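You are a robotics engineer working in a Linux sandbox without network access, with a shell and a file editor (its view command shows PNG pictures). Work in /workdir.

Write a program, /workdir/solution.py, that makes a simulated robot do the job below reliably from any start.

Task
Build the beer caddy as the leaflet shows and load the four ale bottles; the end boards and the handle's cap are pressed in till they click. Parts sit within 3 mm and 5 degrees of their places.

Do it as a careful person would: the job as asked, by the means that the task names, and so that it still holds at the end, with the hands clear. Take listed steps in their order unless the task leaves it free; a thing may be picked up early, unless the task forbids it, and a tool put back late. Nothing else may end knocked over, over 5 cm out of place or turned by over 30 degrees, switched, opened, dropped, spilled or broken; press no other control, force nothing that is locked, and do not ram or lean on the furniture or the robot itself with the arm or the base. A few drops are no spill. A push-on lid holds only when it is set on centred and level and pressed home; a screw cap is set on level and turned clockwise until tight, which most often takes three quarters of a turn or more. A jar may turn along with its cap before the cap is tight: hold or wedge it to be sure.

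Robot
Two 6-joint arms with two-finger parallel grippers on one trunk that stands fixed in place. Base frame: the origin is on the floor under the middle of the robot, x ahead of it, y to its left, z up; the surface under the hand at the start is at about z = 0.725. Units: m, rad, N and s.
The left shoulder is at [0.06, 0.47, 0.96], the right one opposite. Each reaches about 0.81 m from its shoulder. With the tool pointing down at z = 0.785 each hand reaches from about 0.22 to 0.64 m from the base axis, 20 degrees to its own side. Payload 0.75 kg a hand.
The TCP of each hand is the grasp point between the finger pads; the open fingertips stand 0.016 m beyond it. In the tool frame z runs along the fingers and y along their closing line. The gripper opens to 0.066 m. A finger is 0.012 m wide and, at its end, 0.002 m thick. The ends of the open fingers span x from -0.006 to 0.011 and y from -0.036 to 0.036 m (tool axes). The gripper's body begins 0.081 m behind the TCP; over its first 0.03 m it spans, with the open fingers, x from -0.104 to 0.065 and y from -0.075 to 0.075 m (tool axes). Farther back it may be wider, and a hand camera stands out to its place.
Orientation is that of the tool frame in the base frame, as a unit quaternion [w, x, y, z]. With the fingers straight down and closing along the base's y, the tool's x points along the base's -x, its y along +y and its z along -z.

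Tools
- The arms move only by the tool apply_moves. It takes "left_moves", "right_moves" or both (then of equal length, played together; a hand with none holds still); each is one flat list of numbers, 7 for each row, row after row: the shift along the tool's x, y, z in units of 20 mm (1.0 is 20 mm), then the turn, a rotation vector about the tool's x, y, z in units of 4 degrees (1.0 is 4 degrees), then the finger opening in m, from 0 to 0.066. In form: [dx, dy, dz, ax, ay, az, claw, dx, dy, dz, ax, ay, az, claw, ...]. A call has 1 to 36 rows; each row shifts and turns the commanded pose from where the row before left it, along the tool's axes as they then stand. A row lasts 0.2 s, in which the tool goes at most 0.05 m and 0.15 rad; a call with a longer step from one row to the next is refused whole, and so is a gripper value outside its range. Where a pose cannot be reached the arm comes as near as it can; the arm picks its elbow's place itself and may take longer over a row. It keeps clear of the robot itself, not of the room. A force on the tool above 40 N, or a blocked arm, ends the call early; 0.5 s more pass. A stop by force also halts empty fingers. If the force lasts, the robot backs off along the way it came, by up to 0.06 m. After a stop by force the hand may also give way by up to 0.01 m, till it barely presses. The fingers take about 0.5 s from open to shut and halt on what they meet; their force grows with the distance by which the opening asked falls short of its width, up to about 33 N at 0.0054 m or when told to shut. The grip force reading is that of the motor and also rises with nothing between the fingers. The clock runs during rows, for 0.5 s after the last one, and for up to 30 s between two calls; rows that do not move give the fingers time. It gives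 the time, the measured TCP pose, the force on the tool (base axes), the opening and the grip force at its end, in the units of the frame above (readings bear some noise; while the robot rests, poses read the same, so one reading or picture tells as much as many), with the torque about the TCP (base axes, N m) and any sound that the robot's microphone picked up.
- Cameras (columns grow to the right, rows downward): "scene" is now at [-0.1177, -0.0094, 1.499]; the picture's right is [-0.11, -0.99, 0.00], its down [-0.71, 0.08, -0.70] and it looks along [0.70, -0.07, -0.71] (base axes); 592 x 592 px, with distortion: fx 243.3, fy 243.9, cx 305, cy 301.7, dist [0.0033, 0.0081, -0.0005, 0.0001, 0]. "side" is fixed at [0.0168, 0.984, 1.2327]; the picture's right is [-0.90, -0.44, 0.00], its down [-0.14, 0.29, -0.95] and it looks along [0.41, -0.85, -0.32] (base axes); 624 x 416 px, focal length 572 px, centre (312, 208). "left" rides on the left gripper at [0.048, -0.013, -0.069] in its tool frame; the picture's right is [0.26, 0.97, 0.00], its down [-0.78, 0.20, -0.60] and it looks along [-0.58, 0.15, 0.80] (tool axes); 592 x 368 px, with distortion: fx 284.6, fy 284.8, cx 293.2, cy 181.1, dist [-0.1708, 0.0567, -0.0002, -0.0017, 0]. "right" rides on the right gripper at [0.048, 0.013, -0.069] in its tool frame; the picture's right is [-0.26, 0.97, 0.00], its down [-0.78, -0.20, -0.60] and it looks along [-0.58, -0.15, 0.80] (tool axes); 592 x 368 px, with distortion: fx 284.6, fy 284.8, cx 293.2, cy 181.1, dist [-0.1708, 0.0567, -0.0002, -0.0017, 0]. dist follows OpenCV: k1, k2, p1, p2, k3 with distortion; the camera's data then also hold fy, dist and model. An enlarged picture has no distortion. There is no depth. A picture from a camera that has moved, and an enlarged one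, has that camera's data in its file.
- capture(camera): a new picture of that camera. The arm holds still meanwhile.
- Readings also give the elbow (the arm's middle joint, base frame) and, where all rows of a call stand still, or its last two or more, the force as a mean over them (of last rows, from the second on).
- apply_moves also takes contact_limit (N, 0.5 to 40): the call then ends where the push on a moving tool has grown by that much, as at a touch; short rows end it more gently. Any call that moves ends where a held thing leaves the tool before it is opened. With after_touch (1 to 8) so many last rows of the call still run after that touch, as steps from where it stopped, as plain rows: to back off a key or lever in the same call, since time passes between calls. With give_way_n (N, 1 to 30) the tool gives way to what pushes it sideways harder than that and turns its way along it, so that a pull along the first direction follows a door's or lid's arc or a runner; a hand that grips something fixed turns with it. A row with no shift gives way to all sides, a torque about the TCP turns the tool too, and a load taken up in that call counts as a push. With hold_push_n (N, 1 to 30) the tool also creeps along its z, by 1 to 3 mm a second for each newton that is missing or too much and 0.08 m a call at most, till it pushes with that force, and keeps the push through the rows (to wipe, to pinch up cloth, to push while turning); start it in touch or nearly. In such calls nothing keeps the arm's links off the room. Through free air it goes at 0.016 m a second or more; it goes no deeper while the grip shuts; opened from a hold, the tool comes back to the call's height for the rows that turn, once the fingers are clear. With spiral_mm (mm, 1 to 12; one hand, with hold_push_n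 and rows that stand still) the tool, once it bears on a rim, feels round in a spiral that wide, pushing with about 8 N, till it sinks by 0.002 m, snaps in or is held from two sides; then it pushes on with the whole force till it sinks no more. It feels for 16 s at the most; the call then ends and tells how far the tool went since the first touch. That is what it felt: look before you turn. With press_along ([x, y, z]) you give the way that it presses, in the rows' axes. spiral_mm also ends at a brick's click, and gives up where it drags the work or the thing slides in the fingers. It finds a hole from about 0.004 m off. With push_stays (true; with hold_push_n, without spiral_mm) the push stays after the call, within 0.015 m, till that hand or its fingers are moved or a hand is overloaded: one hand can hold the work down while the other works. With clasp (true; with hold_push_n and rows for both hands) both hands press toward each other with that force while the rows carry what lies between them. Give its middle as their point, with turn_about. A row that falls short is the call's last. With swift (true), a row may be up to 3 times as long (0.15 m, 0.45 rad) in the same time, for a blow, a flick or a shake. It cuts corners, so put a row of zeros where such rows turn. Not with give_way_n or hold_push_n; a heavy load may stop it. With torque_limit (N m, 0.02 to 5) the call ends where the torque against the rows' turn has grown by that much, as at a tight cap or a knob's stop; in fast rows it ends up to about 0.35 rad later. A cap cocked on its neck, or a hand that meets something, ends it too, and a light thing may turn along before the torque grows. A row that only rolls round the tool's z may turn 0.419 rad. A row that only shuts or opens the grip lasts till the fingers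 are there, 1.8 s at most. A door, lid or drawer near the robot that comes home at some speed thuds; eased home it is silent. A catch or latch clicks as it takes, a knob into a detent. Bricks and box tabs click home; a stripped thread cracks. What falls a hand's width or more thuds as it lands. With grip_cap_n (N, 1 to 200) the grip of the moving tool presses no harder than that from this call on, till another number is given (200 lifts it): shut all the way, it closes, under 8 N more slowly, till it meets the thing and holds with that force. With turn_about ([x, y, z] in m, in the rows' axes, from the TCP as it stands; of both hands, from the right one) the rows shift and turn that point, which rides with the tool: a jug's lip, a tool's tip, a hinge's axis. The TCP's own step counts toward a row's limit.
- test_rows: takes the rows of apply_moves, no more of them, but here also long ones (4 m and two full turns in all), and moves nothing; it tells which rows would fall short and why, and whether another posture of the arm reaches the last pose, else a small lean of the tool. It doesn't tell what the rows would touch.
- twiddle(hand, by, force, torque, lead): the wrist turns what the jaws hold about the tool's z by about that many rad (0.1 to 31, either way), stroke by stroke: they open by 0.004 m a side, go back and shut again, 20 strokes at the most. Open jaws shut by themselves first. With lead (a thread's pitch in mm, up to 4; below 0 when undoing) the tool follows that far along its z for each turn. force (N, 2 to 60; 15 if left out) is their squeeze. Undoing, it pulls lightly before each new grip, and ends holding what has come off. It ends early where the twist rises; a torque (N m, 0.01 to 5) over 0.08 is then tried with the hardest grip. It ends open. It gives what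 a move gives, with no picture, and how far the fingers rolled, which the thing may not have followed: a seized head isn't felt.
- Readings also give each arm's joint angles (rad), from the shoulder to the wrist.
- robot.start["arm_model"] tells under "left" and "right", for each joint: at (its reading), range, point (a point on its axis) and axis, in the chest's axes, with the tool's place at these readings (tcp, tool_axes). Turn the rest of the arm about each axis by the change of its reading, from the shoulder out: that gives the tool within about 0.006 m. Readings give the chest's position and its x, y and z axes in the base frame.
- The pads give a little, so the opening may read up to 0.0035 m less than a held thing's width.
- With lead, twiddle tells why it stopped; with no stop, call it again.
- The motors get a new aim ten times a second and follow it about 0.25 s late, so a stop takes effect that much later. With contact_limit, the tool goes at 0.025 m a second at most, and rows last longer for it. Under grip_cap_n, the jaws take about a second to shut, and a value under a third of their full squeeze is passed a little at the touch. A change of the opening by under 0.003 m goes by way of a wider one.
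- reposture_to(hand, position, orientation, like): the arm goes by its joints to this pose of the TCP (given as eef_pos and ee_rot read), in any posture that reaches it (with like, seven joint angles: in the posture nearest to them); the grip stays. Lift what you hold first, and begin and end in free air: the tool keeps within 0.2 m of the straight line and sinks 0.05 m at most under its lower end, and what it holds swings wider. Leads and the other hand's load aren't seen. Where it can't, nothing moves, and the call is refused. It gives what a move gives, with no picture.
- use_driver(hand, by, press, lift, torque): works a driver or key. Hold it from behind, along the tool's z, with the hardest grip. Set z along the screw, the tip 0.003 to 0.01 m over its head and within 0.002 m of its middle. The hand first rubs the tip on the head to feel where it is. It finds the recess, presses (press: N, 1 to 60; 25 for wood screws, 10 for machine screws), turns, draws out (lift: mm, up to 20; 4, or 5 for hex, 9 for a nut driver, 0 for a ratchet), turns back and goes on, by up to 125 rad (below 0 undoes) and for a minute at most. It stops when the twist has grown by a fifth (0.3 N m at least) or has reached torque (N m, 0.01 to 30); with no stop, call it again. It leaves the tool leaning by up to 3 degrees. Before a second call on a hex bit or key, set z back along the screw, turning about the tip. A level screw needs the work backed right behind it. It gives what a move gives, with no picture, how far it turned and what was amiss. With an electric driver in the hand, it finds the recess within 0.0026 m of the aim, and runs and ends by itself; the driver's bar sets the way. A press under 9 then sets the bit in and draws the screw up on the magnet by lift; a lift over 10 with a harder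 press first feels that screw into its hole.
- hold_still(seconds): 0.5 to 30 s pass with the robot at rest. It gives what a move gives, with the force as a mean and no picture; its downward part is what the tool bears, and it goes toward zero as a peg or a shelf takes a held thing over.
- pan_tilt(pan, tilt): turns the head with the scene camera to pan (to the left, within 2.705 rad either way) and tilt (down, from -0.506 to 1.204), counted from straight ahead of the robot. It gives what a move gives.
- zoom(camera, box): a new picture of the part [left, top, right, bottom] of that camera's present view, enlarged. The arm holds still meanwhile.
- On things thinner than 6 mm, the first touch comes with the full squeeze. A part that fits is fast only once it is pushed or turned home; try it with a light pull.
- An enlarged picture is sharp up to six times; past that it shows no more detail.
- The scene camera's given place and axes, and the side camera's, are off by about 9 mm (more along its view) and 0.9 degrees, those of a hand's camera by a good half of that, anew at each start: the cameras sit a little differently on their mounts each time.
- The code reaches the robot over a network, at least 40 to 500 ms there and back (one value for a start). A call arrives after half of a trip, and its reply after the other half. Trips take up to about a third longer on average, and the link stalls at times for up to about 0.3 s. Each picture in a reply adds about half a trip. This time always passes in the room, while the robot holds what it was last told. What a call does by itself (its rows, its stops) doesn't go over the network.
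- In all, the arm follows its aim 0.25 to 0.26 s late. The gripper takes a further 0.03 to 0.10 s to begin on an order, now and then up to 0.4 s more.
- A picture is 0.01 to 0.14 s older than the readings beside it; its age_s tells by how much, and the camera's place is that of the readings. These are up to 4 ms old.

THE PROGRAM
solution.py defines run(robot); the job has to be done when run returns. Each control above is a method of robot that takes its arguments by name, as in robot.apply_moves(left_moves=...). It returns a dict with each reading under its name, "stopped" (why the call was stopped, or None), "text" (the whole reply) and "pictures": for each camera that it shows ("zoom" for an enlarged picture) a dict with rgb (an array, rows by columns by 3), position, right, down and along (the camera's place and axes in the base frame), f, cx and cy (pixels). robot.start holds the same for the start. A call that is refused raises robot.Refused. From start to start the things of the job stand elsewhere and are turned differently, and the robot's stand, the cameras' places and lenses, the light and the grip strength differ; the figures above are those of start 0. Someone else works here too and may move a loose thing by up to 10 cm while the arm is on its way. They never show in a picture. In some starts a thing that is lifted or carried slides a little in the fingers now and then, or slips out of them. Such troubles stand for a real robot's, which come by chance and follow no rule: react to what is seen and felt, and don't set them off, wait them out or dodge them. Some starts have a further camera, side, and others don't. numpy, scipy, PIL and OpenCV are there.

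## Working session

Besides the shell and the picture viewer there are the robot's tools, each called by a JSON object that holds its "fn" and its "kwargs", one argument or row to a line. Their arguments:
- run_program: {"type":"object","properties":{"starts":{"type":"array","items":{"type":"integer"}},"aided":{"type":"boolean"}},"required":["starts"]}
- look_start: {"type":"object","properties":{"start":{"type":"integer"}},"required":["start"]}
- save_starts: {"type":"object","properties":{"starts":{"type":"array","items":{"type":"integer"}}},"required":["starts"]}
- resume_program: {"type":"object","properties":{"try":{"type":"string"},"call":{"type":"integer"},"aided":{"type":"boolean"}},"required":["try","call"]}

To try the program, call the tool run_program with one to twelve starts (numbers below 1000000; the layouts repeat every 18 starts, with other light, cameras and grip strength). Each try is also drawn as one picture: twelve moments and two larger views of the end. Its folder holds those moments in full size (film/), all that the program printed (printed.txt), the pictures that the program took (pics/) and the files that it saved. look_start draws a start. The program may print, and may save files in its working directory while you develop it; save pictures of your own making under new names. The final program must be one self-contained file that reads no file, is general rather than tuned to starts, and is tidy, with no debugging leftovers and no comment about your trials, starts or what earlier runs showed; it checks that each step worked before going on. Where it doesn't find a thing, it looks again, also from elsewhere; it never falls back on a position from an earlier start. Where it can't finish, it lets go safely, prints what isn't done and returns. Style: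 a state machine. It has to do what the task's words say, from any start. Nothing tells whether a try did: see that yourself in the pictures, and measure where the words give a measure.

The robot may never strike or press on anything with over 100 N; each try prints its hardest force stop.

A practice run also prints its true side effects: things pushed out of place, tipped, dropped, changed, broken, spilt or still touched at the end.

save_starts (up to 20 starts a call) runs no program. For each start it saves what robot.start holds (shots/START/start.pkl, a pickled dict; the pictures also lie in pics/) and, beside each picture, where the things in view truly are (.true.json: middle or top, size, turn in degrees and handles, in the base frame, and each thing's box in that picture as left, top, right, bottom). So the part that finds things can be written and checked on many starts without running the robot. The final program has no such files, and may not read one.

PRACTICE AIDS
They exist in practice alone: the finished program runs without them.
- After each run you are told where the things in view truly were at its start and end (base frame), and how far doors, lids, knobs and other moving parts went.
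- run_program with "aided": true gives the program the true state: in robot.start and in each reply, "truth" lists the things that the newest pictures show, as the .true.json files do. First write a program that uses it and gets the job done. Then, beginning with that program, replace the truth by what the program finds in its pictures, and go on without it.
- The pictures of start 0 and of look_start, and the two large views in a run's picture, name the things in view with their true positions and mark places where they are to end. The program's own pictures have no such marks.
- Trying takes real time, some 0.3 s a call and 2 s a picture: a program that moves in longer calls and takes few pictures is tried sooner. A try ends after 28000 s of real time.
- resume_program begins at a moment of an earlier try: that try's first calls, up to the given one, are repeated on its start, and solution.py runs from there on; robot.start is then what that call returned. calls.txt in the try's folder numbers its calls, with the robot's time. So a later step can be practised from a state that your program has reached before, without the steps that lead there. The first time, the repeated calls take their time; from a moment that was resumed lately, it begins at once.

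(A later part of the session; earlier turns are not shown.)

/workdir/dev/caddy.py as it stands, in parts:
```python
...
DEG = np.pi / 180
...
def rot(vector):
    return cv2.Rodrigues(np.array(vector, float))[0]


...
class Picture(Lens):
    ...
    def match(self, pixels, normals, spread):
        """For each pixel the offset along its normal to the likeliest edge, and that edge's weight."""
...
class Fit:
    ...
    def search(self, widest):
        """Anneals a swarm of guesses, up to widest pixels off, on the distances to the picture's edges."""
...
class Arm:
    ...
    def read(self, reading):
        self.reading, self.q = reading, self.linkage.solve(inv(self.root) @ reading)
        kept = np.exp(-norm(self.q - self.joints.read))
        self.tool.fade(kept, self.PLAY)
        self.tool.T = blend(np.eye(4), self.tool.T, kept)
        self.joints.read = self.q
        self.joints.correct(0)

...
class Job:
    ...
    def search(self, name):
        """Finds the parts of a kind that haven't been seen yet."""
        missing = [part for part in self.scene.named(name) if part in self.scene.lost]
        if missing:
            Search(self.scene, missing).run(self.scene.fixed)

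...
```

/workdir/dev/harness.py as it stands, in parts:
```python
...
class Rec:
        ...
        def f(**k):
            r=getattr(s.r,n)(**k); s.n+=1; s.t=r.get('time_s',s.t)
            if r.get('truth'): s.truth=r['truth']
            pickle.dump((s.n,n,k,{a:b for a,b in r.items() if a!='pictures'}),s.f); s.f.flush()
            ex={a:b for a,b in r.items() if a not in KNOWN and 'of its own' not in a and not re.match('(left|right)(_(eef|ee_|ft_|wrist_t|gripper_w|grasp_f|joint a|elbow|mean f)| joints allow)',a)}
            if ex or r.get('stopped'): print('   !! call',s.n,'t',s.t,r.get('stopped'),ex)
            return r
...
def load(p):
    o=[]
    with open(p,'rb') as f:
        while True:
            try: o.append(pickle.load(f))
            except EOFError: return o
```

{"fn": "run_program", "kwargs": {
  "starts": [160,161,162,163,164,165,166,167,168,169,170,171]
}}

```text
start 160: the program ran to its end; ended at 1542 s after 692 calls; force stops 0; side effects: none; picture: runs/054_start160/film.png
truly, at the start (base frame, m): caddy base middle [0.515, 0.115, 0.736], turned -90.0 degrees; caddy slat middle [0.446, 0.359, 0.753], turned -92.0 degrees; caddy slat middle [0.491, 0.357, 0.753], turned -92.0 degrees; caddy handle middle [0.391, 0.355, 0.751], turned -2.0 degrees; ale bottle middle [0.39, -0.179, 0.828], turned -5.0 degrees; ale bottle middle [0.506, -0.066, 0.828], turned 99.0 degrees; ale bottle middle [0.371, 0.167, 0.828], turned 176.0 degrees; ale bottle middle [0.403, -0.088, 0.828], turned 175.0 degrees; caddy end board middle [0.538, 0.356, 0.837], turned -2.0 degrees; caddy end board middle [0.588, 0.355, 0.837], turned -2.0 degrees; handle end cap middle [0.363, 0.015, 0.734], turned -145.0 degrees; parts rack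 middle [0.486, 0.357, 0.745], turned -92.0 degrees; whole butter stick middle [0.39, 0.55, 0.747], turned -90.0 degrees; egg middle [0.757, 0.498, 1.076], turned 17.0 degrees; side plate middle [0.765, 0.5, 1.06], turned 90.0 degrees; microwave dish middle [0.49, 0.595, 0.748], turned -90.0 degrees
truly, at the end (base frame, m): caddy base middle [0.41, 0.105, 0.736], turned -90.0 degrees; caddy slat middle [0.488, 0.106, 0.807], turned -90.0 degrees; caddy slat middle [0.33, 0.105, 0.807], turned -90.0 degrees; caddy handle middle [0.41, 0.107, 0.918], turned 0.0 degrees; ale bottle middle [0.45, 0.069, 0.836], turned -51.0 degrees; ale bottle middle [0.368, 0.138, 0.836], turned 128.0 degrees; ale bottle middle [0.37, 0.07, 0.836], turned -124.0 degrees; ale bottle middle [0.45, 0.141, 0.836], turned -111.0 degrees; caddy end board middle [0.41, 0.023, 0.838], turned -90.0 degrees; caddy end board middle [0.409, 0.187, 0.838], turned 90.0 degrees; handle end cap middle [0.41, 0.006, 0.918], turned 0.0 degrees; mill drawer middle [0.428, -0.37, 0.746], turned -90.0 degrees; mill hopper middle [0.44, -0.275, 0.752], turned -90.0 degrees; whole butter stick middle [0.39, 0.55, 0.747], turned -90.0 degrees; parts rack middle [0.486, 0.357, 0.745], turned -92.0 degrees; mill spindle middle [0.565, -0.28, 0.791], turned -90.0 degrees
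The caddy is built and loaded.

start 161: the program ran to its end; ended at 1938 s after 742 calls; force stops 0; side effects: none; picture: runs/054_start161/film.png
truly, at the start (base frame, m): caddy base middle [0.411, -0.049, 0.736], turned 85.0 degrees; caddy slat middle [0.341, 0.193, 0.753], turned -94.0 degrees; caddy slat middle [0.386, 0.189, 0.753], turned -94.0 degrees; caddy handle middle [0.286, 0.192, 0.751], turned -4.0 degrees; ale bottle middle [0.361, -0.212, 0.828], turned -97.0 degrees; ale bottle middle [0.299, -0.322, 0.828], turned 89.0 degrees; ale bottle middle [0.468, -0.224, 0.828], turned -75.0 degrees; ale bottle middle [0.471, -0.334, 0.828], turned -84.0 degrees; caddy end board middle [0.433, 0.186, 0.837], turned -4.0 degrees; caddy end board middle [0.483, 0.182, 0.837], turned -4.0 degrees; handle end cap middle [0.248, -0.029, 0.734], turned 56.0 degrees; parts rack middle [0.381, 0.19, 0.745], turned -94.0 degrees; whole butter stick middle [0.29, 0.4, 0.747], turned -90.0 degrees; leaflet middle [0.623, -0.068, 0.83], turned -89.0 degrees; microwave dish middle [0.39, 0.445, 0.748], turned -90.0 degrees; mill hopper middle [0.34, -0.425, 0.752], turned -90.0 degrees
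truly, at the end (base frame, m): caddy base middle [0.335, -0.032, 0.736], turned 90.0 degrees; caddy slat middle [0.414, -0.033, 0.807], turned -90.0 degrees; caddy slat middle [0.256, -0.031, 0.807], turned -90.0 degrees; caddy handle middle [0.335, -0.029, 0.918], turned 0.0 degrees; ale bottle middle [0.375, 0.003, 0.836], turned -51.0 degrees; ale bottle middle [0.294, 0.002, 0.836], turned 150.0 degrees; ale bottle middle [0.375, -0.066, 0.836], turned -61.0 degrees; ale bottle middle [0.293, -0.067, 0.836], turned -42.0 degrees; caddy end board middle [0.334, -0.114, 0.838], turned -91.0 degrees; caddy end board middle [0.335, 0.05, 0.838], turned 90.0 degrees; handle end cap middle [0.334, -0.129, 0.918], turned 0.0 degrees; mill spindle middle [0.465, -0.43, 0.791], turned -90.0 degrees; mill hopper middle [0.34, -0.425, 0.752], turned -90.0 degrees; whole butter stick middle [0.29, 0.4, 0.747], turned -90.0 degrees; microwave dish middle [0.39, 0.445, 0.748], turned -90.0 degrees; butter board middle [0.29, 0.445, 0.728], turned -90.0 degrees
GRASP: the fingers slid along the bottle
The caddy is built and loaded.

start 162: the program ran to its end; ended at 1241 s after 612 calls; force stops 0; side effects: none; picture: runs/054_start162/film.png
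truly, at the start (base frame, m): caddy base middle [0.505, -0.047, 0.736], turned -89.0 degrees; caddy slat middle [0.455, 0.195, 0.753], turned -89.0 degrees; caddy slat middle [0.5, 0.195, 0.753], turned -89.0 degrees; caddy handle middle [0.401, 0.188, 0.751], turned 1.0 degrees; ale bottle middle [0.435, -0.204, 0.828], turned -90.0 degrees; ale bottle middle [0.455, -0.314, 0.828], turned -164.0 degrees; ale bottle middle [0.539, -0.2, 0.828], turned -94.0 degrees; ale bottle middle [0.582, -0.294, 0.828], turned -174.0 degrees; caddy end board middle [0.547, 0.196, 0.837], turned 1.0 degrees; caddy end board middle [0.597, 0.196, 0.837], turned 1.0 degrees; handle end cap middle [0.367, -0.261, 0.734], turned 41.0 degrees; parts rack middle [0.495, 0.195, 0.745], turned -89.0 degrees; mill hopper middle [0.44, -0.425, 0.752], turned -90.0 degrees; mill spindle middle [0.565, -0.43, 0.791], turned -90.0 degrees; whole butter stick middle [0.39, 0.4, 0.747], turned -90.0 degrees; spindle rest middle [0.565, -0.43, 0.733], turned -90.0 degrees
truly, at the end (base frame, m): caddy base middle [0.41, -0.023, 0.736], turned -91.0 degrees; caddy slat middle [0.49, -0.025, 0.807], turned -91.0 degrees; caddy slat middle [0.332, -0.022, 0.807], turned -91.0 degrees; caddy handle middle [0.41, -0.023, 0.918], turned -1.0 degrees; ale bottle middle [0.451, 0.011, 0.836], turned -61.0 degrees; ale bottle middle [0.449, -0.06, 0.836], turned -120.0 degrees; ale bottle middle [0.369, 0.012, 0.836], turned -50.0 degrees; ale bottle middle [0.368, -0.059, 0.836], turned -159.0 degrees; caddy end board middle [0.409, -0.105, 0.838], turned -91.0 degrees; caddy end board middle [0.412, 0.059, 0.838], turned 89.0 degrees; handle end cap middle [0.409, -0.123, 0.918], turned -1.0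 degrees; whole butter stick middle [0.39, 0.4, 0.747], turned -90.0 degrees; mill hopper middle [0.44, -0.425, 0.752], turned -90.0 degrees; butter board middle [0.39, 0.445, 0.728], turned -90.0 degrees; mill drawer middle [0.428, -0.52, 0.746], turned -90.0 degrees; half butter stick middle [0.39, 0.522, 0.747], turned -90.0 degrees
The caddy is built and loaded.

start 163: the program ran to its end; ended at 1402 s after 663 calls; force stops 0; side effects: none; picture: runs/054_start163/film.png
truly, at the start (base frame, m): caddy base middle [0.474, -0.084, 0.736], turned -90.0 degrees; caddy slat middle [0.383, 0.155, 0.753], turned -88.0 degrees; caddy slat middle [0.428, 0.157, 0.753], turned -88.0 degrees; caddy handle middle [0.328, 0.148, 0.751], turned 2.0 degrees; ale bottle middle [0.353, -0.253, 0.828], turned -178.0 degrees; ale bottle middle [0.358, -0.348, 0.828], turned -57.0 degrees; ale bottle middle [0.529, -0.279, 0.828], turned -72.0 degrees; ale bottle middle [0.481, -0.371, 0.828], turned 110.0 degrees; caddy end board middle [0.475, 0.158, 0.837], turned 2.0 degrees; caddy end board middle [0.525, 0.16, 0.837], turned 2.0 degrees; handle end cap middle [0.316, -0.079, 0.734], turned -142.0 degrees; parts rack middle [0.423, 0.157, 0.745], turned -88.0 degrees; mill hopper middle [0.39, -0.475, 0.752], turned -90.0 degrees; mill spindle middle [0.515, -0.48, 0.791], turned -90.0 degrees; whole butter stick middle [0.34, 0.35, 0.747], turned -90.0 degrees; steel mixing bowl middle [0.75, -0.27, 1.112], turned 90.0 degrees
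truly, at the end (base frame, m): caddy base middle [0.363, -0.065, 0.736], turned -90.0 degrees; caddy slat middle [0.441, -0.065, 0.807], turned -90.0 degrees; caddy slat middle [0.284, -0.066, 0.807], turned -90.0 degrees; caddy handle middle [0.363, -0.065, 0.918], turned 0.0 degrees; ale bottle middle [0.32, -0.031, 0.836], turned -149.0 degrees; ale bottle middle [0.403, -0.029, 0.836], turned -14.0 degrees; ale bottle middle [0.32, -0.1, 0.836], turned -27.0 degrees; ale bottle middle [0.403, -0.1, 0.836], turned 125.0 degrees; caddy end board middle [0.363, -0.147, 0.838], turned -90.0 degrees; caddy end board middle [0.363, 0.017, 0.838], turned 90.0 degrees; handle end cap middle [0.363, -0.165, 0.918], turned -180.0 degrees; whole butter stick middle [0.34, 0.35, 0.747], turned -90.0 degrees; mill hopper middle [0.39, -0.475, 0.752], turned -90.0 degrees; half butter stick middle [0.34, 0.472, 0.747], turned -90.0 degrees; butter board middle [0.34, 0.395, 0.728], turned -90.0 degrees; microwave dish middle [0.44, 0.395, 0.748], turned -90.0 degrees
GRASP: stopped in row 10 (right hand): the held thing left the tool; the commanded pose is now the measured one
The caddy is built and loaded.

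start 164: the program ran to its end; ended at 1408 s after 607 calls; force stops 0; side effects: none; picture: runs/054_start164/film.png
truly, at the start (base frame, m): caddy base middle [0.514, -0.049, 0.736], turned -91.0 degrees; caddy slat middle [0.424, 0.2, 0.753], turned -89.0 degrees; caddy slat middle [0.469, 0.2, 0.753], turned -89.0 degrees; caddy handle middle [0.369, 0.193, 0.751], turned 1.0 degrees; ale bottle middle [0.475, -0.204, 0.828], turned -102.0 degrees; ale bottle middle [0.454, -0.312, 0.828], turned 155.0 degrees; ale bottle middle [0.354, -0.067, 0.828], turned 25.0 degrees; ale bottle middle [0.555, -0.315, 0.828], turned -117.0 degrees; caddy end board middle [0.516, 0.201, 0.837], turned 1.0 degrees; caddy end board middle [0.566, 0.202, 0.837], turned 1.0 degrees; handle end cap middle [0.379, -0.216, 0.734], turned 154.0 degrees; parts rack middle [0.464, 0.2, 0.745], turned -89.0 degrees; whole butter stick middle [0.39, 0.4, 0.747], turned -90.0 degrees
truly, at the end (base frame, m): caddy base middle [0.409, -0.017, 0.736], turned -90.0 degrees; caddy slat middle [0.488, -0.016, 0.807], turned -90.0 degrees; caddy slat middle [0.33, -0.017, 0.807], turned -90.0 degrees; caddy handle middle [0.409, -0.016, 0.918], turned 0.0 degrees; ale bottle middle [0.45, 0.018, 0.836], turned -41.0 degrees; ale bottle middle [0.449, -0.052, 0.836], turned -160.0 degrees; ale bottle middle [0.367, -0.052, 0.836], turned 11.0 degrees; ale bottle middle [0.367, 0.019, 0.836], turned -56.0 degrees; caddy end board middle [0.41, -0.099, 0.838], turned -90.0 degrees; caddy end board middle [0.409, 0.065, 0.838], turned 90.0 degrees; handle end cap middle [0.41, -0.116, 0.918], turned -180.0 degrees; whole butter stick middle [0.39, 0.4, 0.747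], turned -90.0 degrees; mill hopper middle [0.44, -0.425, 0.752], turned -90.0 degrees; butter board middle [0.39, 0.445, 0.728], turned -90.0 degrees; half butter stick middle [0.39, 0.522, 0.747], turned -90.0 degrees; mill drawer middle [0.428, -0.52, 0.746], turned -90.0 degrees
The caddy is built and loaded.

start 165: the program ran to its end; ended at 1298 s after 612 calls; force stops 0; side effects: none; picture: runs/054_start165/film.png
truly, at the start (base frame, m): caddy base middle [0.448, 0.015, 0.736], turned -84.0 degrees; caddy slat middle [0.414, 0.254, 0.753], turned -90.0 degrees; caddy slat middle [0.459, 0.253, 0.753], turned -90.0 degrees; caddy handle middle [0.359, 0.249, 0.751], turned 0.0 degrees; ale bottle middle [0.431, -0.189, 0.828], turned -144.0 degrees; ale bottle middle [0.378, -0.288, 0.828], turned 157.0 degrees; ale bottle middle [0.515, -0.294, 0.828], turned 174.0 degrees; ale bottle middle [0.315, -0.154, 0.828], turned -143.0 degrees; caddy end board middle [0.506, 0.253, 0.837], turned 0.0 degrees; caddy end board middle [0.556, 0.253, 0.837], turned 0.0 degrees; handle end cap middle [0.294, -0.305, 0.734], turned -7.0 degrees; mill hopper middle [0.39, -0.375, 0.752], turned -90.0 degrees; mill spindle middle [0.515, -0.38, 0.791], turned -90.0 degrees; parts rack middle [0.454, 0.253, 0.745], turned -90.0 degrees; spindle rest middle [0.515, -0.38, 0.733], turned -90.0 degrees; mill drawer middle [0.378, -0.47, 0.746], turned -90.0 degrees
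truly, at the end (base frame, m): caddy base middle [0.358, 0.009, 0.736], turned -90.0 degrees; caddy slat middle [0.437, 0.01, 0.807], turned -90.0 degrees; caddy slat middle [0.28, 0.009, 0.807], turned -90.0 degrees; caddy handle middle [0.358, 0.011, 0.918], turned 0.0 degrees; ale bottle middle [0.398, -0.026, 0.836], turned -119.0 degrees; ale bottle middle [0.398, 0.043, 0.836], turned -112.0 degrees; ale bottle middle [0.317, -0.027, 0.836], turned -141.0 degrees; ale bottle middle [0.315, 0.044, 0.836], turned -98.0 degrees; caddy end board middle [0.359, -0.073, 0.838], turned 90.0 degrees; caddy end board middle [0.358, 0.091, 0.838], turned 90.0 degrees; handle end cap middle [0.359, -0.09, 0.918], turned 0.0 degrees; mill hopper middle [0.39, -0.375, 0.752], turned -90.0 degrees; whole butter stick middle [0.34, 0.45, 0.747], turned -90.0 degrees; mill drawer middle [0.378, -0.47, 0.746], turned -90.0 degrees; mill spindle middle [0.515, -0.38, 0.791], turned -90.0 degrees; butter board middle [0.34, 0.495, 0.728], turned -90.0 degrees
GRASP: out of reach
The caddy is built and loaded.

start 166: the program ran to its end; ended at 1730 s after 757 calls; force stops 0; side effects: none; picture: runs/054_start166/film.png
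truly, at the start (base frame, m): caddy base middle [0.413, 0.104, 0.736], turned -92.0 degrees; caddy slat middle [0.344, 0.343, 0.753], turned -88.0 degrees; caddy slat middle [0.389, 0.345, 0.753], turned -88.0 degrees; caddy handle middle [0.29, 0.336, 0.751], turned 2.0 degrees; ale bottle middle [0.364, -0.076, 0.828], turned -69.0 degrees; ale bottle middle [0.449, -0.171, 0.828], turned 153.0 degrees; ale bottle middle [0.459, -0.063, 0.828], turned -98.0 degrees; ale bottle middle [0.253, -0.228, 0.828], turned -80.0 degrees; caddy end board middle [0.436, 0.346, 0.837], turned 2.0 degrees; caddy end board middle [0.486, 0.348, 0.837], turned 2.0 degrees; handle end cap middle [0.268, -0.051, 0.734], turned -147.0 degrees; parts rack middle [0.384, 0.344, 0.745], turned -88.0 degrees; leaflet middle [0.631, 0.147, 0.83], turned -89.0 degrees; egg middle [0.657, 0.498, 1.076], turned 17.0 degrees; side plate middle [0.665, 0.5, 1.06], turned 90.0 degrees; whole butter stick middle [0.29, 0.55, 0.747], turned -90.0 degrees
truly, at the end (base frame, m): caddy base middle [0.337, 0.093, 0.736], turned -90.0 degrees; caddy slat middle [0.417, 0.093, 0.807], turned -90.0 degrees; caddy slat middle [0.259, 0.094, 0.807], turned -90.0 degrees; caddy handle middle [0.338, 0.095, 0.918], turned 180.0 degrees; ale bottle middle [0.378, 0.129, 0.836], turned -56.0 degrees; ale bottle middle [0.296, 0.13, 0.836], turned -146.0 degrees; ale bottle middle [0.296, 0.058, 0.836], turned -85.0 degrees; ale bottle middle [0.378, 0.057, 0.836], turned -5.0 degrees; caddy end board middle [0.337, 0.011, 0.838], turned -90.0 degrees; caddy end board middle [0.338, 0.175, 0.838], turned -90.0 degrees; handle end cap middle [0.337, -0.005, 0.918], turned 180.0 degrees; mill drawer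 middle [0.328, -0.37, 0.746], turned -90.0 degrees; egg middle [0.657, 0.498, 1.076], turned 17.0 degrees; mill spindle middle [0.465, -0.28, 0.791], turned -90.0 degrees; mill hopper middle [0.34, -0.275, 0.752], turned -90.0 degrees; parts rack middle [0.384, 0.344, 0.745], turned -88.0 degrees
FIND_PARTS: a bottle isn't found
CARRY: stopped in row 10 (left hand): the held thing left the tool; the commanded pose is now the measured one
GRASP: the handle is no longer seen where it was
GRASP: stopped in row 11 (left hand): the held thing left the tool; the commanded pose is now the measured one
The caddy is built and loaded.

start 167: the program ran to its end; ended at 1440 s after 672 calls; force stops 0; side effects: none; picture: runs/054_start167/film.png
truly, at the start (base frame, m): caddy base middle [0.476, 0.016, 0.736], turned -89.0 degrees; caddy slat middle [0.373, 0.239, 0.753], turned -90.0 degrees; caddy slat middle [0.418, 0.238, 0.753], turned -90.0 degrees; caddy handle middle [0.318, 0.234, 0.751], turned -1.0 degrees; ale bottle middle [0.313, -0.098, 0.828], turned -74.0 degrees; ale bottle middle [0.301, -0.283, 0.828], turned -144.0 degrees; ale bottle middle [0.525, -0.149, 0.828], turned 37.0 degrees; ale bottle middle [0.437, -0.202, 0.828], turned 90.0 degrees; caddy end board middle [0.465, 0.238, 0.837], turned 0.0 degrees; caddy end board middle [0.515, 0.237, 0.837], turned 0.0 degrees; handle end cap middle [0.341, -0.173, 0.734], turned -24.0 degrees; parts rack middle [0.413, 0.238, 0.745], turned -90.0 degrees; whole butter stick middle [0.34, 0.45, 0.747], turned -90.0 degrees; mill hopper middle [0.39, -0.375, 0.752], turned -90.0 degrees; mill spindle middle [0.515, -0.38, 0.791], turned -90.0 degrees; microwave dish middle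 [0.44, 0.495, 0.748], turned -90.0 degrees
truly, at the end (base frame, m): caddy base middle [0.357, 0.003, 0.736], turned -90.0 degrees; caddy slat middle [0.436, 0.001, 0.807], turned -91.0 degrees; caddy slat middle [0.278, 0.003, 0.807], turned -90.0 degrees; caddy handle middle [0.357, 0.004, 0.918], turned 0.0 degrees; ale bottle middle [0.314, -0.033, 0.836], turned -44.0 degrees; ale bottle middle [0.396, -0.032, 0.836], turned -129.0 degrees; ale bottle middle [0.316, 0.037, 0.836], turned 66.0 degrees; ale bottle middle [0.397, 0.038, 0.836], turned 135.0 degrees; caddy end board middle [0.356, -0.079, 0.838], turned 89.0 degrees; caddy end board middle [0.357, 0.085, 0.838], turned -90.0 degrees; handle end cap middle [0.356, -0.096, 0.918], turned 0.0 degrees; mill hopper middle [0.39, -0.375, 0.752], turned -90.0 degrees; whole butter stick middle [0.34, 0.45, 0.747], turned -90.0 degrees; mill spindle middle [0.515, -0.38, 0.791], turned -90.0 degrees; mill drawer middle [0.378, -0.47, 0.746], turned -90.0 degrees; butter board middle [0.34, 0.495, 0.728], turned -90.0 degrees
The caddy is built and loaded.

start 168: the program ran to its end; ended at 1638 s after 662 calls; force stops 0; side effects: none; picture: runs/054_start168/film.png
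truly, at the start (base frame, m): caddy base middle [0.471, -0.029, 0.736], turned -94.0 degrees; caddy slat middle [0.39, 0.202, 0.753], turned -90.0 degrees; caddy slat middle [0.435, 0.202, 0.753], turned -90.0 degrees; caddy handle middle [0.335, 0.196, 0.751], turned 0.0 degrees; ale bottle middle [0.296, -0.005, 0.828], turned -19.0 degrees; ale bottle middle [0.313, -0.107, 0.828], turned 57.0 degrees; ale bottle middle [0.467, -0.211, 0.828], turned -100.0 degrees; ale bottle middle [0.418, -0.332, 0.828], turned 149.0 degrees; caddy end board middle [0.482, 0.203, 0.837], turned 0.0 degrees; caddy end board middle [0.532, 0.203, 0.837], turned 0.0 degrees; handle end cap middle [0.364, -0.226, 0.734], turned 75.0 degrees; parts rack middle [0.43, 0.202, 0.745], turned -90.0 degrees; whole butter stick middle [0.34, 0.4, 0.747], turned -90.0 degrees; microwave dish middle [0.44, 0.445, 0.748], turned -90.0 degrees; egg middle [0.707, 0.348, 1.076], turned 17.0 degrees; side plate middle [0.715, 0.35, 1.06], turned 90.0 degrees
truly, at the end (base frame, m): caddy base middle [0.359, -0.019, 0.736], turned -89.0 degrees; caddy slat middle [0.438, -0.017, 0.807], turned -89.0 degrees; caddy slat middle [0.28, -0.021, 0.807], turned -89.0 degrees; caddy handle middle [0.359, -0.019, 0.918], turned 1.0 degrees; ale bottle middle [0.318, -0.056, 0.836], turned -34.0 degrees; ale bottle middle [0.316, 0.016, 0.836], turned 72.0 degrees; ale bottle middle [0.4, -0.054, 0.836], turned -100.0 degrees; ale bottle middle [0.398, 0.015, 0.836], turned -106.0 degrees; caddy end board middle [0.36, -0.101, 0.838], turned -89.0 degrees; caddy end board middle [0.357, 0.063, 0.838], turned 91.0 degrees; handle end cap middle [0.361, -0.119, 0.918], turned 1.0 degrees; whole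 butter stick middle [0.34, 0.4, 0.747], turned -90.0 degrees; mill hopper middle [0.39, -0.425, 0.752], turned -90.0 degrees; half butter stick middle [0.34, 0.522, 0.747], turned -90.0 degrees; butter board middle [0.34, 0.445, 0.728], turned -90.0 degrees; mill spindle middle [0.515, -0.43, 0.791], turned -90.0 degrees
FIND_PARTS: a bottle isn't found
The caddy is built and loaded.

start 169: the program ran to its end; ended at 1388 s after 627 calls; force stops 0; side effects: none; picture: runs/054_start169/film.png
truly, at the start (base frame, m): caddy base middle [0.513, -0.034, 0.736], turned -91.0 degrees; caddy slat middle [0.458, 0.198, 0.753], turned -89.0 degrees; caddy slat middle [0.503, 0.198, 0.753], turned -89.0 degrees; caddy handle middle [0.403, 0.191, 0.751], turned 1.0 degrees; ale bottle middle [0.391, -0.219, 0.828], turned 72.0 degrees; ale bottle middle [0.479, -0.319, 0.828], turned -75.0 degrees; ale bottle middle [0.549, -0.206, 0.828], turned 41.0 degrees; ale bottle middle [0.599, -0.333, 0.828], turned -80.0 degrees; caddy end board middle [0.55, 0.199, 0.837], turned 1.0 degrees; caddy end board middle [0.6, 0.2, 0.837], turned 1.0 degrees; handle end cap middle [0.472, -0.182, 0.734], turned 79.0 degrees; parts rack middle [0.498, 0.198, 0.745], turned -89.0 degrees; salt mill base middle [0.55, -0.645, 0.766], turned -90.0 degrees; mill drawer middle [0.428, -0.52, 0.746], turned -90.0 degrees; whole butter stick middle [0.39, 0.4, 0.747], turned -90.0 degrees
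truly, at the end (base frame, m): caddy base middle [0.413, -0.026, 0.736], turned -91.0 degrees; caddy slat middle [0.491, -0.028, 0.807], turned -91.0 degrees; caddy slat middle [0.334, -0.024, 0.807], turned -91.0 degrees; caddy handle middle [0.413, -0.026, 0.918], turned -1.0 degrees; ale bottle middle [0.372, 0.009, 0.836], turned 116.0 degrees; ale bottle middle [0.453, 0.007, 0.836], turned -1.0 degrees; ale bottle middle [0.452, -0.063, 0.836], turned 55.0 degrees; ale bottle middle [0.37, -0.06, 0.836], turned -66.0 degrees; caddy end board middle [0.411, -0.108, 0.838], turned -91.0 degrees; caddy end board middle [0.414, 0.056, 0.838], turned 89.0 degrees; handle end cap middle [0.411, -0.126, 0.918], turned -1.0 degrees; whole butter stick middle [0.39, 0.4, 0.747], turned -90.0 degrees; mill hopper middle [0.44, -0.425, 0.752], turned -90.0 degrees; butter board middle [0.39, 0.445, 0.728], turned -90.0 degrees; mill drawer middle [0.428, -0.52, 0.746], turned -90.0 degrees; half butter stick middle [0.39, 0.522, 0.747], turned -90.0 degrees
The caddy is built and loaded.

start 170: the program ran to its end; ended at 1820 s after 734 calls; force stops 0; side effects: none; picture: runs/054_start170/film.png
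truly, at the start (base frame, m): caddy base middle [0.469, -0.107, 0.736], turned -91.0 degrees; caddy slat middle [0.399, 0.146, 0.753], turned -93.0 degrees; caddy slat middle [0.444, 0.143, 0.753], turned -93.0 degrees; caddy handle middle [0.344, 0.143, 0.751], turned -3.0 degrees; ale bottle middle [0.534, -0.302, 0.828], turned 65.0 degrees; ale bottle middle [0.44, -0.368, 0.828], turned -74.0 degrees; ale bottle middle [0.334, -0.266, 0.828], turned 92.0 degrees; ale bottle middle [0.311, -0.149, 0.828], turned -67.0 degrees; caddy end board middle [0.491, 0.14, 0.837], turned -3.0 degrees; caddy end board middle [0.541, 0.137, 0.837], turned -3.0 degrees; handle end cap middle [0.445, -0.259, 0.734], turned -45.0 degrees; mill spindle middle [0.515, -0.48, 0.791], turned -90.0 degrees; parts rack middle [0.439, 0.143, 0.745], turned -93.0 degrees; mill hopper middle [0.39, -0.475, 0.752], turned -90.0 degrees; steel mixing bowl middle [0.75, -0.27, 1.112], turned 90.0 degrees; spindle rest middle [0.515, -0.48, 0.733], turned -90.0 degrees
truly, at the end (base frame, m): caddy base middle [0.359, -0.071, 0.736], turned -93.0 degrees; caddy slat middle [0.438, -0.075, 0.807], turned -94.0 degrees; caddy slat middle [0.28, -0.066, 0.807], turned -94.0 degrees; caddy handle middle [0.359, -0.07, 0.918], turned -4.0 degrees; ale bottle middle [0.319, -0.033, 0.836], turned 123.0 degrees; ale bottle middle [0.401, -0.039, 0.836], turned -46.0 degrees; ale bottle middle [0.397, -0.107, 0.836], turned 120.0 degrees; ale bottle middle [0.315, -0.104, 0.836], turned -115.0 degrees; caddy end board middle [0.354, -0.153, 0.838], turned -93.0 degrees; caddy end board middle [0.364, 0.011, 0.838], turned 87.0 degrees; handle end cap middle [0.353, -0.17, 0.918], turned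 177.0 degrees; whole butter stick middle [0.34, 0.35, 0.747], turned -90.0 degrees; mill hopper middle [0.39, -0.475, 0.752], turned -90.0 degrees; microwave dish middle [0.44, 0.395, 0.748], turned -90.0 degrees; half butter stick middle [0.34, 0.472, 0.747], turned -90.0 degrees; butter board middle [0.34, 0.395, 0.728], turned -90.0 degrees
FIT: the slat doesn't go in
GRASP: the cap is no longer seen where it was
The caddy is built and loaded.

start 171: the program ran to its end; ended at 1578 s after 637 calls; force stops 0; side effects: none; picture: runs/054_start171/film.png
truly, at the start (base frame, m): caddy base middle [0.432, 0.051, 0.736], turned 0.0 degrees; caddy slat middle [0.397, 0.3, 0.753], turned -90.0 degrees; caddy slat middle [0.442, 0.3, 0.753], turned -90.0 degrees; caddy handle middle [0.342, 0.295, 0.751], turned 0.0 degrees; ale bottle middle [0.394, -0.127, 0.828], turned -68.0 degrees; ale bottle middle [0.383, -0.216, 0.828], turned -173.0 degrees; ale bottle middle [0.522, -0.099, 0.828], turned -67.0 degrees; ale bottle middle [0.539, -0.215, 0.828], turned -75.0 degrees; caddy end board middle [0.489, 0.3, 0.837], turned 0.0 degrees; caddy end board middle [0.539, 0.3, 0.837], turned 0.0 degrees; handle end cap middle [0.314, -0.174, 0.734], turned -6.0 degrees; parts rack middle [0.437, 0.3, 0.745], turned -90.0 degrees; egg middle [0.707, 0.448, 1.076], turned 17.0 degrees; salt mill base middle [0.5, -0.545, 0.766], turned -90.0 degrees; side plate middle [0.715, 0.45, 1.06], turned 90.0 degrees; whole butter stick middle [0.34, 0.5, 0.747], turned -90.0 degrees
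truly, at the end (base frame, m): caddy base middle [0.359, 0.047, 0.736], turned -91.0 degrees; caddy slat middle [0.438, 0.047, 0.807], turned -91.0 degrees; caddy slat middle [0.281, 0.048, 0.807], turned -90.0 degrees; caddy handle middle [0.359, 0.049, 0.918], turned -1.0 degrees; ale bottle middle [0.401, 0.082, 0.836], turned -8.0 degrees; ale bottle middle [0.4, 0.011, 0.836], turned -114.0 degrees; ale bottle middle [0.319, 0.084, 0.836], turned -38.0 degrees; ale bottle middle [0.317, 0.013, 0.836], turned -46.0 degrees; caddy end board middle [0.358, -0.035, 0.838], turned -90.0 degrees; caddy end board middle [0.36, 0.129, 0.838], turned 89.0 degrees; handle end cap middle [0.358, -0.051, 0.918], turned 179.0 degrees; mill hopper middle [0.39, -0.325, 0.752], turned -90.0 degrees; mill drawer middle [0.378, -0.42, 0.746], turned -90.0 degrees; mill spindle middle [0.515, -0.33, 0.791], turned -90.0 degrees; whole butter stick middle [0.34, 0.5, 0.747], turned -90.0 degrees; parts rack middle [0.437, 0.3, 0.745], turned -90.0 degrees
GRASP: the fingers slid along the bottle
The caddy is built and loaded.
```

```bash
cd /workdir/dev; python3 -c "
import json;d=json.load(open('/workdir/shots/3/pics/000_scene.true.json'));print(json.dumps(d)[:1500])"; cat > a_.py <<'E'
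from harness import *
import glob
for d in sorted(glob.glob('/workdir/runs/04[5-9]_*')):
    L={l[0]:l for l in load(d+'/log.pkl')}; T=[l for l in open(d+'/log.txt') if re.match('(END )?[A-Z_]+ call',l)]
    s=''
    for l in T:
        w=l.split()
        if w[0] in('CHOOSE','RELEASE') and re.search('handle|t bottle',l) and (w[0]=='CHOOSE' or 'cap' in l):
            n=int(w[2]); g=lambda name:[t for k in range(n-3,n+1) for t in L[k][3].get('truth') or [] if t['name']==name][-1:]
            B,H,C=g('caddy base'),g('caddy handle'),g('handle end cap')
            if B and H:
                R=rot(((B[0]['yaw']+180)%180-90)*DEG*Z); f=lambda t:(R.T@(np.array(t[0]['centre'])-B[0]['centre']))[1]*1e3
                s+=' %s%s %.0f'%(w[0][0],'h' if l.strip().endswith('handle') else 'c' if 'cap' in l else 'b',f(H))+('/%.0f'%f(C) if C and not l.strip().endswith('handle') else '')
    print(d[-3:],s)
E
python3 a_.py
```

```text
{"time_s": 0.0, "things": [{"name": "caddy base", "centre": [0.448, 0.015, 0.736], "size": [0.2, 0.19, 0.022], "yaw": -84.0, "tilt": 0, "foot_top_z": [0.725, 0.747], "box": [231, 297, 357, 399]}, {"name": "caddy slat", "centre": [0.414, 0.254, 0.753], "size": [0.2, 0.008, 0.04], "yaw": -90.0, "tilt": 0, "foot_top_z": [0.733, 0.773], "box": [247, 393, 298, 538]}, {"name": "caddy slat", "centre": [0.459, 0.253, 0.753], "size": [0.2, 0.008, 0.04], "yaw": -90.0, "tilt": 0, "foot_top_z": [0.733, 0.773], "box": [210, 387, 268, 529]}, {"name": "caddy handle", "centre": [0.359, 0.249, 0.751], "size": [0.03, 0.03, 0.207], "yaw": 0.0, "tilt": 90, "foot_top_z": [0.733, 0.768], "box": [285, 404, 337, 545]}, {"name": "ale bottle", "centre": [0.431, -0.189, 0.828], "size": [0.06, 0.06, 0.206], "yaw": -144.0, "tilt": 0, "foot_top_z": [0.725, 0.931], "box": [316, 178, 349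, 287]}, {"name": "ale bottle", "centre": [0.378, -0.288, 0.828], "size": [0.06, 0.06, 0.206], "yaw": 157.0, "tilt": 0, "foot_top_z": [0.725, 0.931], "box": [352, 156, 386, 261]}, {"name": "ale bottle", "centre": [0.515, -0.294, 0.828], "size": [0.06, 0.06, 0.206], "yaw": 174.0, "tilt": 0, "foot_top_z": [0.725, 0.931], "box": [287, 148, 317, 251]}, {"name": "ale bottle", "centre": [0.315, -0.154, 0.828], "size": [0.06, 0.06, 0.206], "yaw": -143.0, "tilt": 0, "foot_top_z": [0.725, 0.931], "box": [373, 194, 412, 308]}, {"name": "caddy end board", "centre": [0.506, 0.253, 0.837], "size": [0.012, 0.19, 0.208], "yaw": 0.0, "tilt"
100  Ch 1 Rc -1/-101 Cc -2/-102 Cb -1/-102 Cb -1/-101 Cb 0/-100 Cb 0/-100
102  Ch 1 Rc 1/-99 Cc 1/-99 Cb 1/-99 Cb 1/-99 Cb 1/-99 Cb 1/-99 Cb 1/-100
103  Ch 0 Rc 1/-99 Cc 1/-99 Cb 1/-99 Cb 1/-99 Cb 1/-99 Cb 1/-99
t99  Ch 0 Rc 14/-86 Cc 3/-97 Cb 3/-97 Cb 3/-97 Cb 3/-97 Cb 3/-97
106 
107  Ch 1 Rc 1/-99 Cc 1/-99 Cb 1/-99 Cb 1/-99 Cb 1/-99 Cb 1/-99
108  Ch 1 Rc 1/-99 Cc 1/-100 Cb 1/-100 Cb 1/-100 Cb 1/-99 Cb 1/-99
119  Ch 1 Rc 2/-99 Cc 1/-99 Rc -3/-103 Cc -1/-101 Rc 1/-99 Cc 1/-99 Cb 1/-99 Cb 1/-99 Cb 1/-99 Cb 1/-99 Cb 1/-99
111  Ch 1 Rc 2/-98 Cc 1/-99 Cb 1/-99 Cb 1/-99 Cb 1/-99 Cb 1/-99
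113  Ch 0 Rc 2/-98 Cc 0/-100 Cb 0/-100 Cb 0/-100 Cb 0/-100 Cb 0/-100
122  Ch 251 Ch 251 Ch 251
124  Ch 0 Rc 2/-99 Cc 0/-100 Cb 0/-100 Cb 0/-100 Cb 0/-100 Cb 0/-100
126  Ch 1 Rc 0/-100 Cc 0/-100 Cb 0/-100 Cb 0/-100 Cb 0/-100 Cb 0/-100
127  Ch 1 Rc 1/-100 Cc 0/-100 Cb 0/-100 Cb 0/-100 Cb 0/-100 Cb 0/-100
128  Ch 0 Rc 1/-99 Cc 1/-100 Cb 1/-100 Cb 1/-100 Cb 1/-100 Cb 1/-100
130 
132  Ch 1 Rc 2/-99 Cc 2/-99 Cb 2/-99 Cb 1/-100 Cb 1/-100 Cb 1/-100
133  Ch 0
135  Ch 1 Rc 2/-98 Cc 2/-98 Cb 2/-98 Cb 2/-98 Cb 2/-98 Cb 2/-98
136  Ch 0 Rc 2/-99 Cc 1/-99 Cb 1/-99 Cb 1/-99 Cb 1/-99 Cb 1/-99
137  Ch 1 Rc 3/-98 Cc 1/-99 Cb 1/-99 Cb 1/-99 Cb 1/-99 Cb 1/-99
138  Ch 1 Rc 0/-100 Cc 0/-100 Cb 0/-100 Cb 0/-100 Cb 0/-100 Cb 0/-100
139  Ch 0 Rc 0/-100 Cc 0/-100 Cb 0/-100 Cb 0/-100 Cb 0/-100 Cb 0/-100
141  Ch 1 Rc 2/-98 Cc 1/-99 Cb 1/-100 Cb 1/-100 Cb 1/-100 Cb 1/-99
142  Ch 1 Rc 2/-98 Cc 1/-99 Cb 1/-99 Cb 1/-99 Cb 1/-99 Cb 1/-99
143 
147 
148  Ch 1 Rc 1/-99 Cc 1/-99 Cb 1/-99 Cb 1/-99 Cb 1/-99 Cb 1/-99
149  Ch 0 Rc 1/-99 Cc 1/-100 Cb 1/-100 Cb 1/-100 Cb 1/-100 Cb 1/-100
151  Ch 1 Rc 1/-100 Cc 1/-100 Cb 1/-100 Cb 1/-100 Cb 1/-100 Cb 1/-100
152  Ch 0 Rc 1/-100 Cc 0/-100 Cb 0/-100 Cb 0/-100 Cb 0/-100 Cb 0/-100
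158  Ch 1 Rc 0/-100 Cc 0/-100 Cb 0/-100 Cb 0/-100 Cb 0/-100 Cb 0/-100
```

View /workdir/runs/054_start161/film.png

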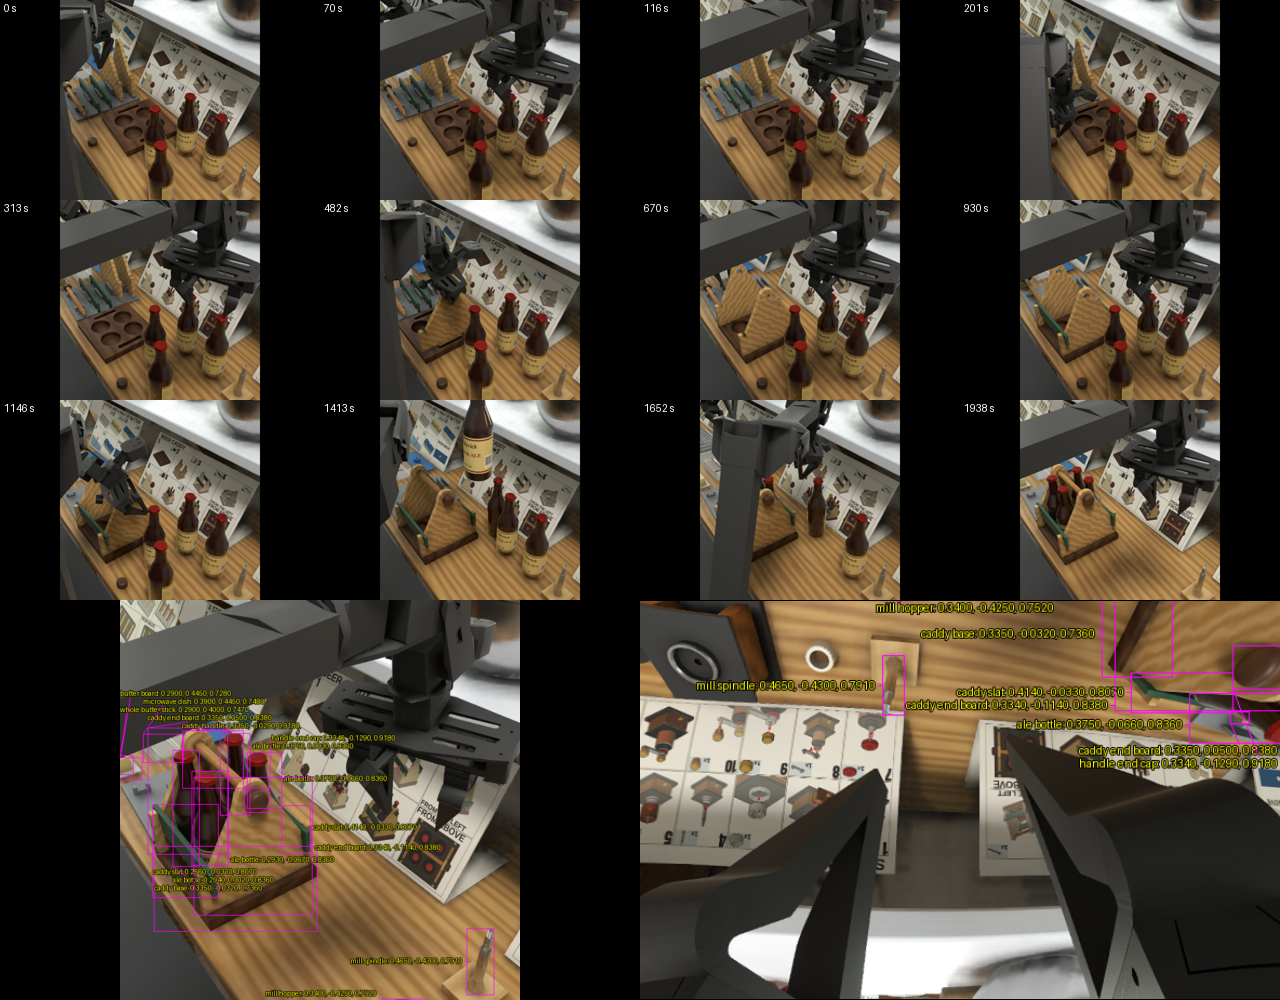

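```bash
cd /workdir/dev; cat > a_.py <<'E'
from harness import *
import glob
for d in sorted(glob.glob('/workdir/runs/04[5-9]_*')):
    L={l[0]:l for l in load(d+'/log.pkl')}; T=open(d+'/log.txt').read().split('\n'); s=''
    def off(n,name='caddy handle'):
        g=lambda name:[t for k in range(n-3,n+1) for t in L[k][3].get('truth') or [] if t['name']==name][-1:]
        B,H=g('caddy base'),g(name)
        if not(B and H): return np.nan,np.nan
        R=rot(((B[0]['yaw']+180)%180-90)*DEG*Z); return (R.T@(np.array(H[0]['centre'])-B[0]['centre']))[1]*1e3,B[0]['centre'][1]*1e3
    for i,l in enumerate(T):
        if l.startswith('FIT call') and 'handle' in l: b0=off(int(l.split()[2]))[1]
        if l.startswith('RELEASE call') and 'handle' in l: r0=int(l.split()[2]); b1=off(r0)[1]
        if l.startswith('CHECK call') and 'handle' in l:
            n=int(l.split()[2]); m=[x for x in T[i:i+6] if 'seated?' in x][:1]
            F=L[n-1][3].get('left_ft_force')
            if m: s+=' | %s true %.0f seen %s base %+.0f %+.0f Fy %s'%(l.split()[-1],off(n)[0],m[0].split('[')[1].split()[2],b1-b0,off(n)[1]-b1,F and F[1])
    print(d[-3:],s)
E
python3 a_.py | cut -c1-170
```

```text
100  | handle true 1 seen -0.6 base +0 +0 Fy 0.9 | cap true -2 seen -1.9 base -5 +1 Fy 1.1
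102  | handle true 1 seen -1.1 base +0 +0 Fy 2.7 | cap true 1 seen -0.4 base -3 +0 Fy 0.7
103  | handle true 0 seen -0.9 base +0 +0 Fy 2.1 | cap true 1 seen -1.7 base -3 +0 Fy 1.7
t99  | handle true 0 seen -0.8 base +0 +0 Fy 3.2 | cap true 3 seen -3.1 base -16 +3 Fy 0.1
106 
107  | handle true 1 seen 0.3 base +0 +0 Fy 3.1 | cap true 1 seen -2.2 base -3 +0 Fy 0.7
108  | handle true 1 seen -0.7 base +0 -1 Fy 2.9 | cap true 1 seen -0.6 base -3 +0 Fy 1.9
119  | handle true 1 seen -1.6 base +0 -1 Fy 2.1 | cap true 1 seen -1.7 base -4 +0 Fy 0.2 | cap true -1 seen 0.5 base -5 +0 Fy 0.6 | cap true 1 seen -2.9 base -8 +0 Fy 2.
111  | handle true 1 seen -1.2 base +0 +0 Fy 3.3 | cap true 1 seen -2.1 base -3 +0 Fy 0.7
113  | handle true 0 seen -1.4 base +3 +0 Fy 2.1 | cap true 0 seen 1. base -4 +0 Fy 1.5
122 
124  | handle true 0 seen -0.9 base +0 +0 Fy 1.2 | cap true 0 seen -1.2 base -3 +0 Fy 1.2
126  | handle true 1 seen -0.7 base +0 -1 Fy 3.5 | cap true 0 seen -1.5 base -2 +0 Fy 1.8
127  | handle true 1 seen -0.7 base +0 -1 Fy 2.5 | cap true 0 seen -3.3 base -2 +0 Fy 2.0
128  | handle true 0 seen -0.2 base +0 +0 Fy 3.6 | cap true 1 seen -1.5 base -2 +0 Fy -0.4
130 
132  | handle true 1 seen -1.1 base +1 -1 Fy 2.6 | cap true 2 seen -0.7 base -3 +0 Fy 1.2
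133  | handle true 0 seen -0.3 base +0 +0 Fy 2.4
135  | handle true 1 seen -1.3 base +0 +0 Fy 2.3 | cap true 2 seen -5.7 base -4 +0 Fy 0.9
136  | handle true 0 seen -0.6 base +0 +0 Fy 2.2 | cap true 1 seen -2.1 base -3 +0 Fy 0.0
137  | handle true 1 seen -0.7 base -1 +0 Fy 2.2 | cap true 1 seen 0.4 base -2 +0 Fy 0.2
138  | handle true 1 seen -0.8 base +0 +0 Fy 2.6 | cap true 0 seen -0.7 base -2 +0 Fy 1.1
139  | handle true 0 seen -0.6 base +0 +0 Fy 3.8 | cap true 0 seen -2.2 base -5 +0 Fy 3.2
141  | handle true 1 seen -0.4 base +0 +0 Fy 3.1 | cap true 1 seen -1.8 base -3 +0 Fy 1.1
142  | handle true 1 seen -1. base +0 +0 Fy 2.7 | cap true 1 seen -1.9 base -3 +0 Fy -0.1
143 
147 
148  | handle true 1 seen -5.3 base -1 +0 Fy 2.0 | cap true 1 seen -1.9 base -3 +0 Fy 0.8
149  | handle true 0 seen -1. base +0 +0 Fy 2.6 | cap true 1 seen -1.7 base -4 +0 Fy -0.6
151  | handle true 1 seen -0.9 base +0 -1 Fy 2.2 | cap true 1 seen -0.9 base -2 +0 Fy 1.8
152  | handle true 0 seen -0.8 base +0 +0 Fy 1.9 | cap true 0 seen -1.2 base -2 +0 Fy 1.0
158  | handle true 1 seen -0.4 base +0 -1 Fy 2.9 | cap true 0 seen -1.3 base +0 +0 Fy 2.1
```

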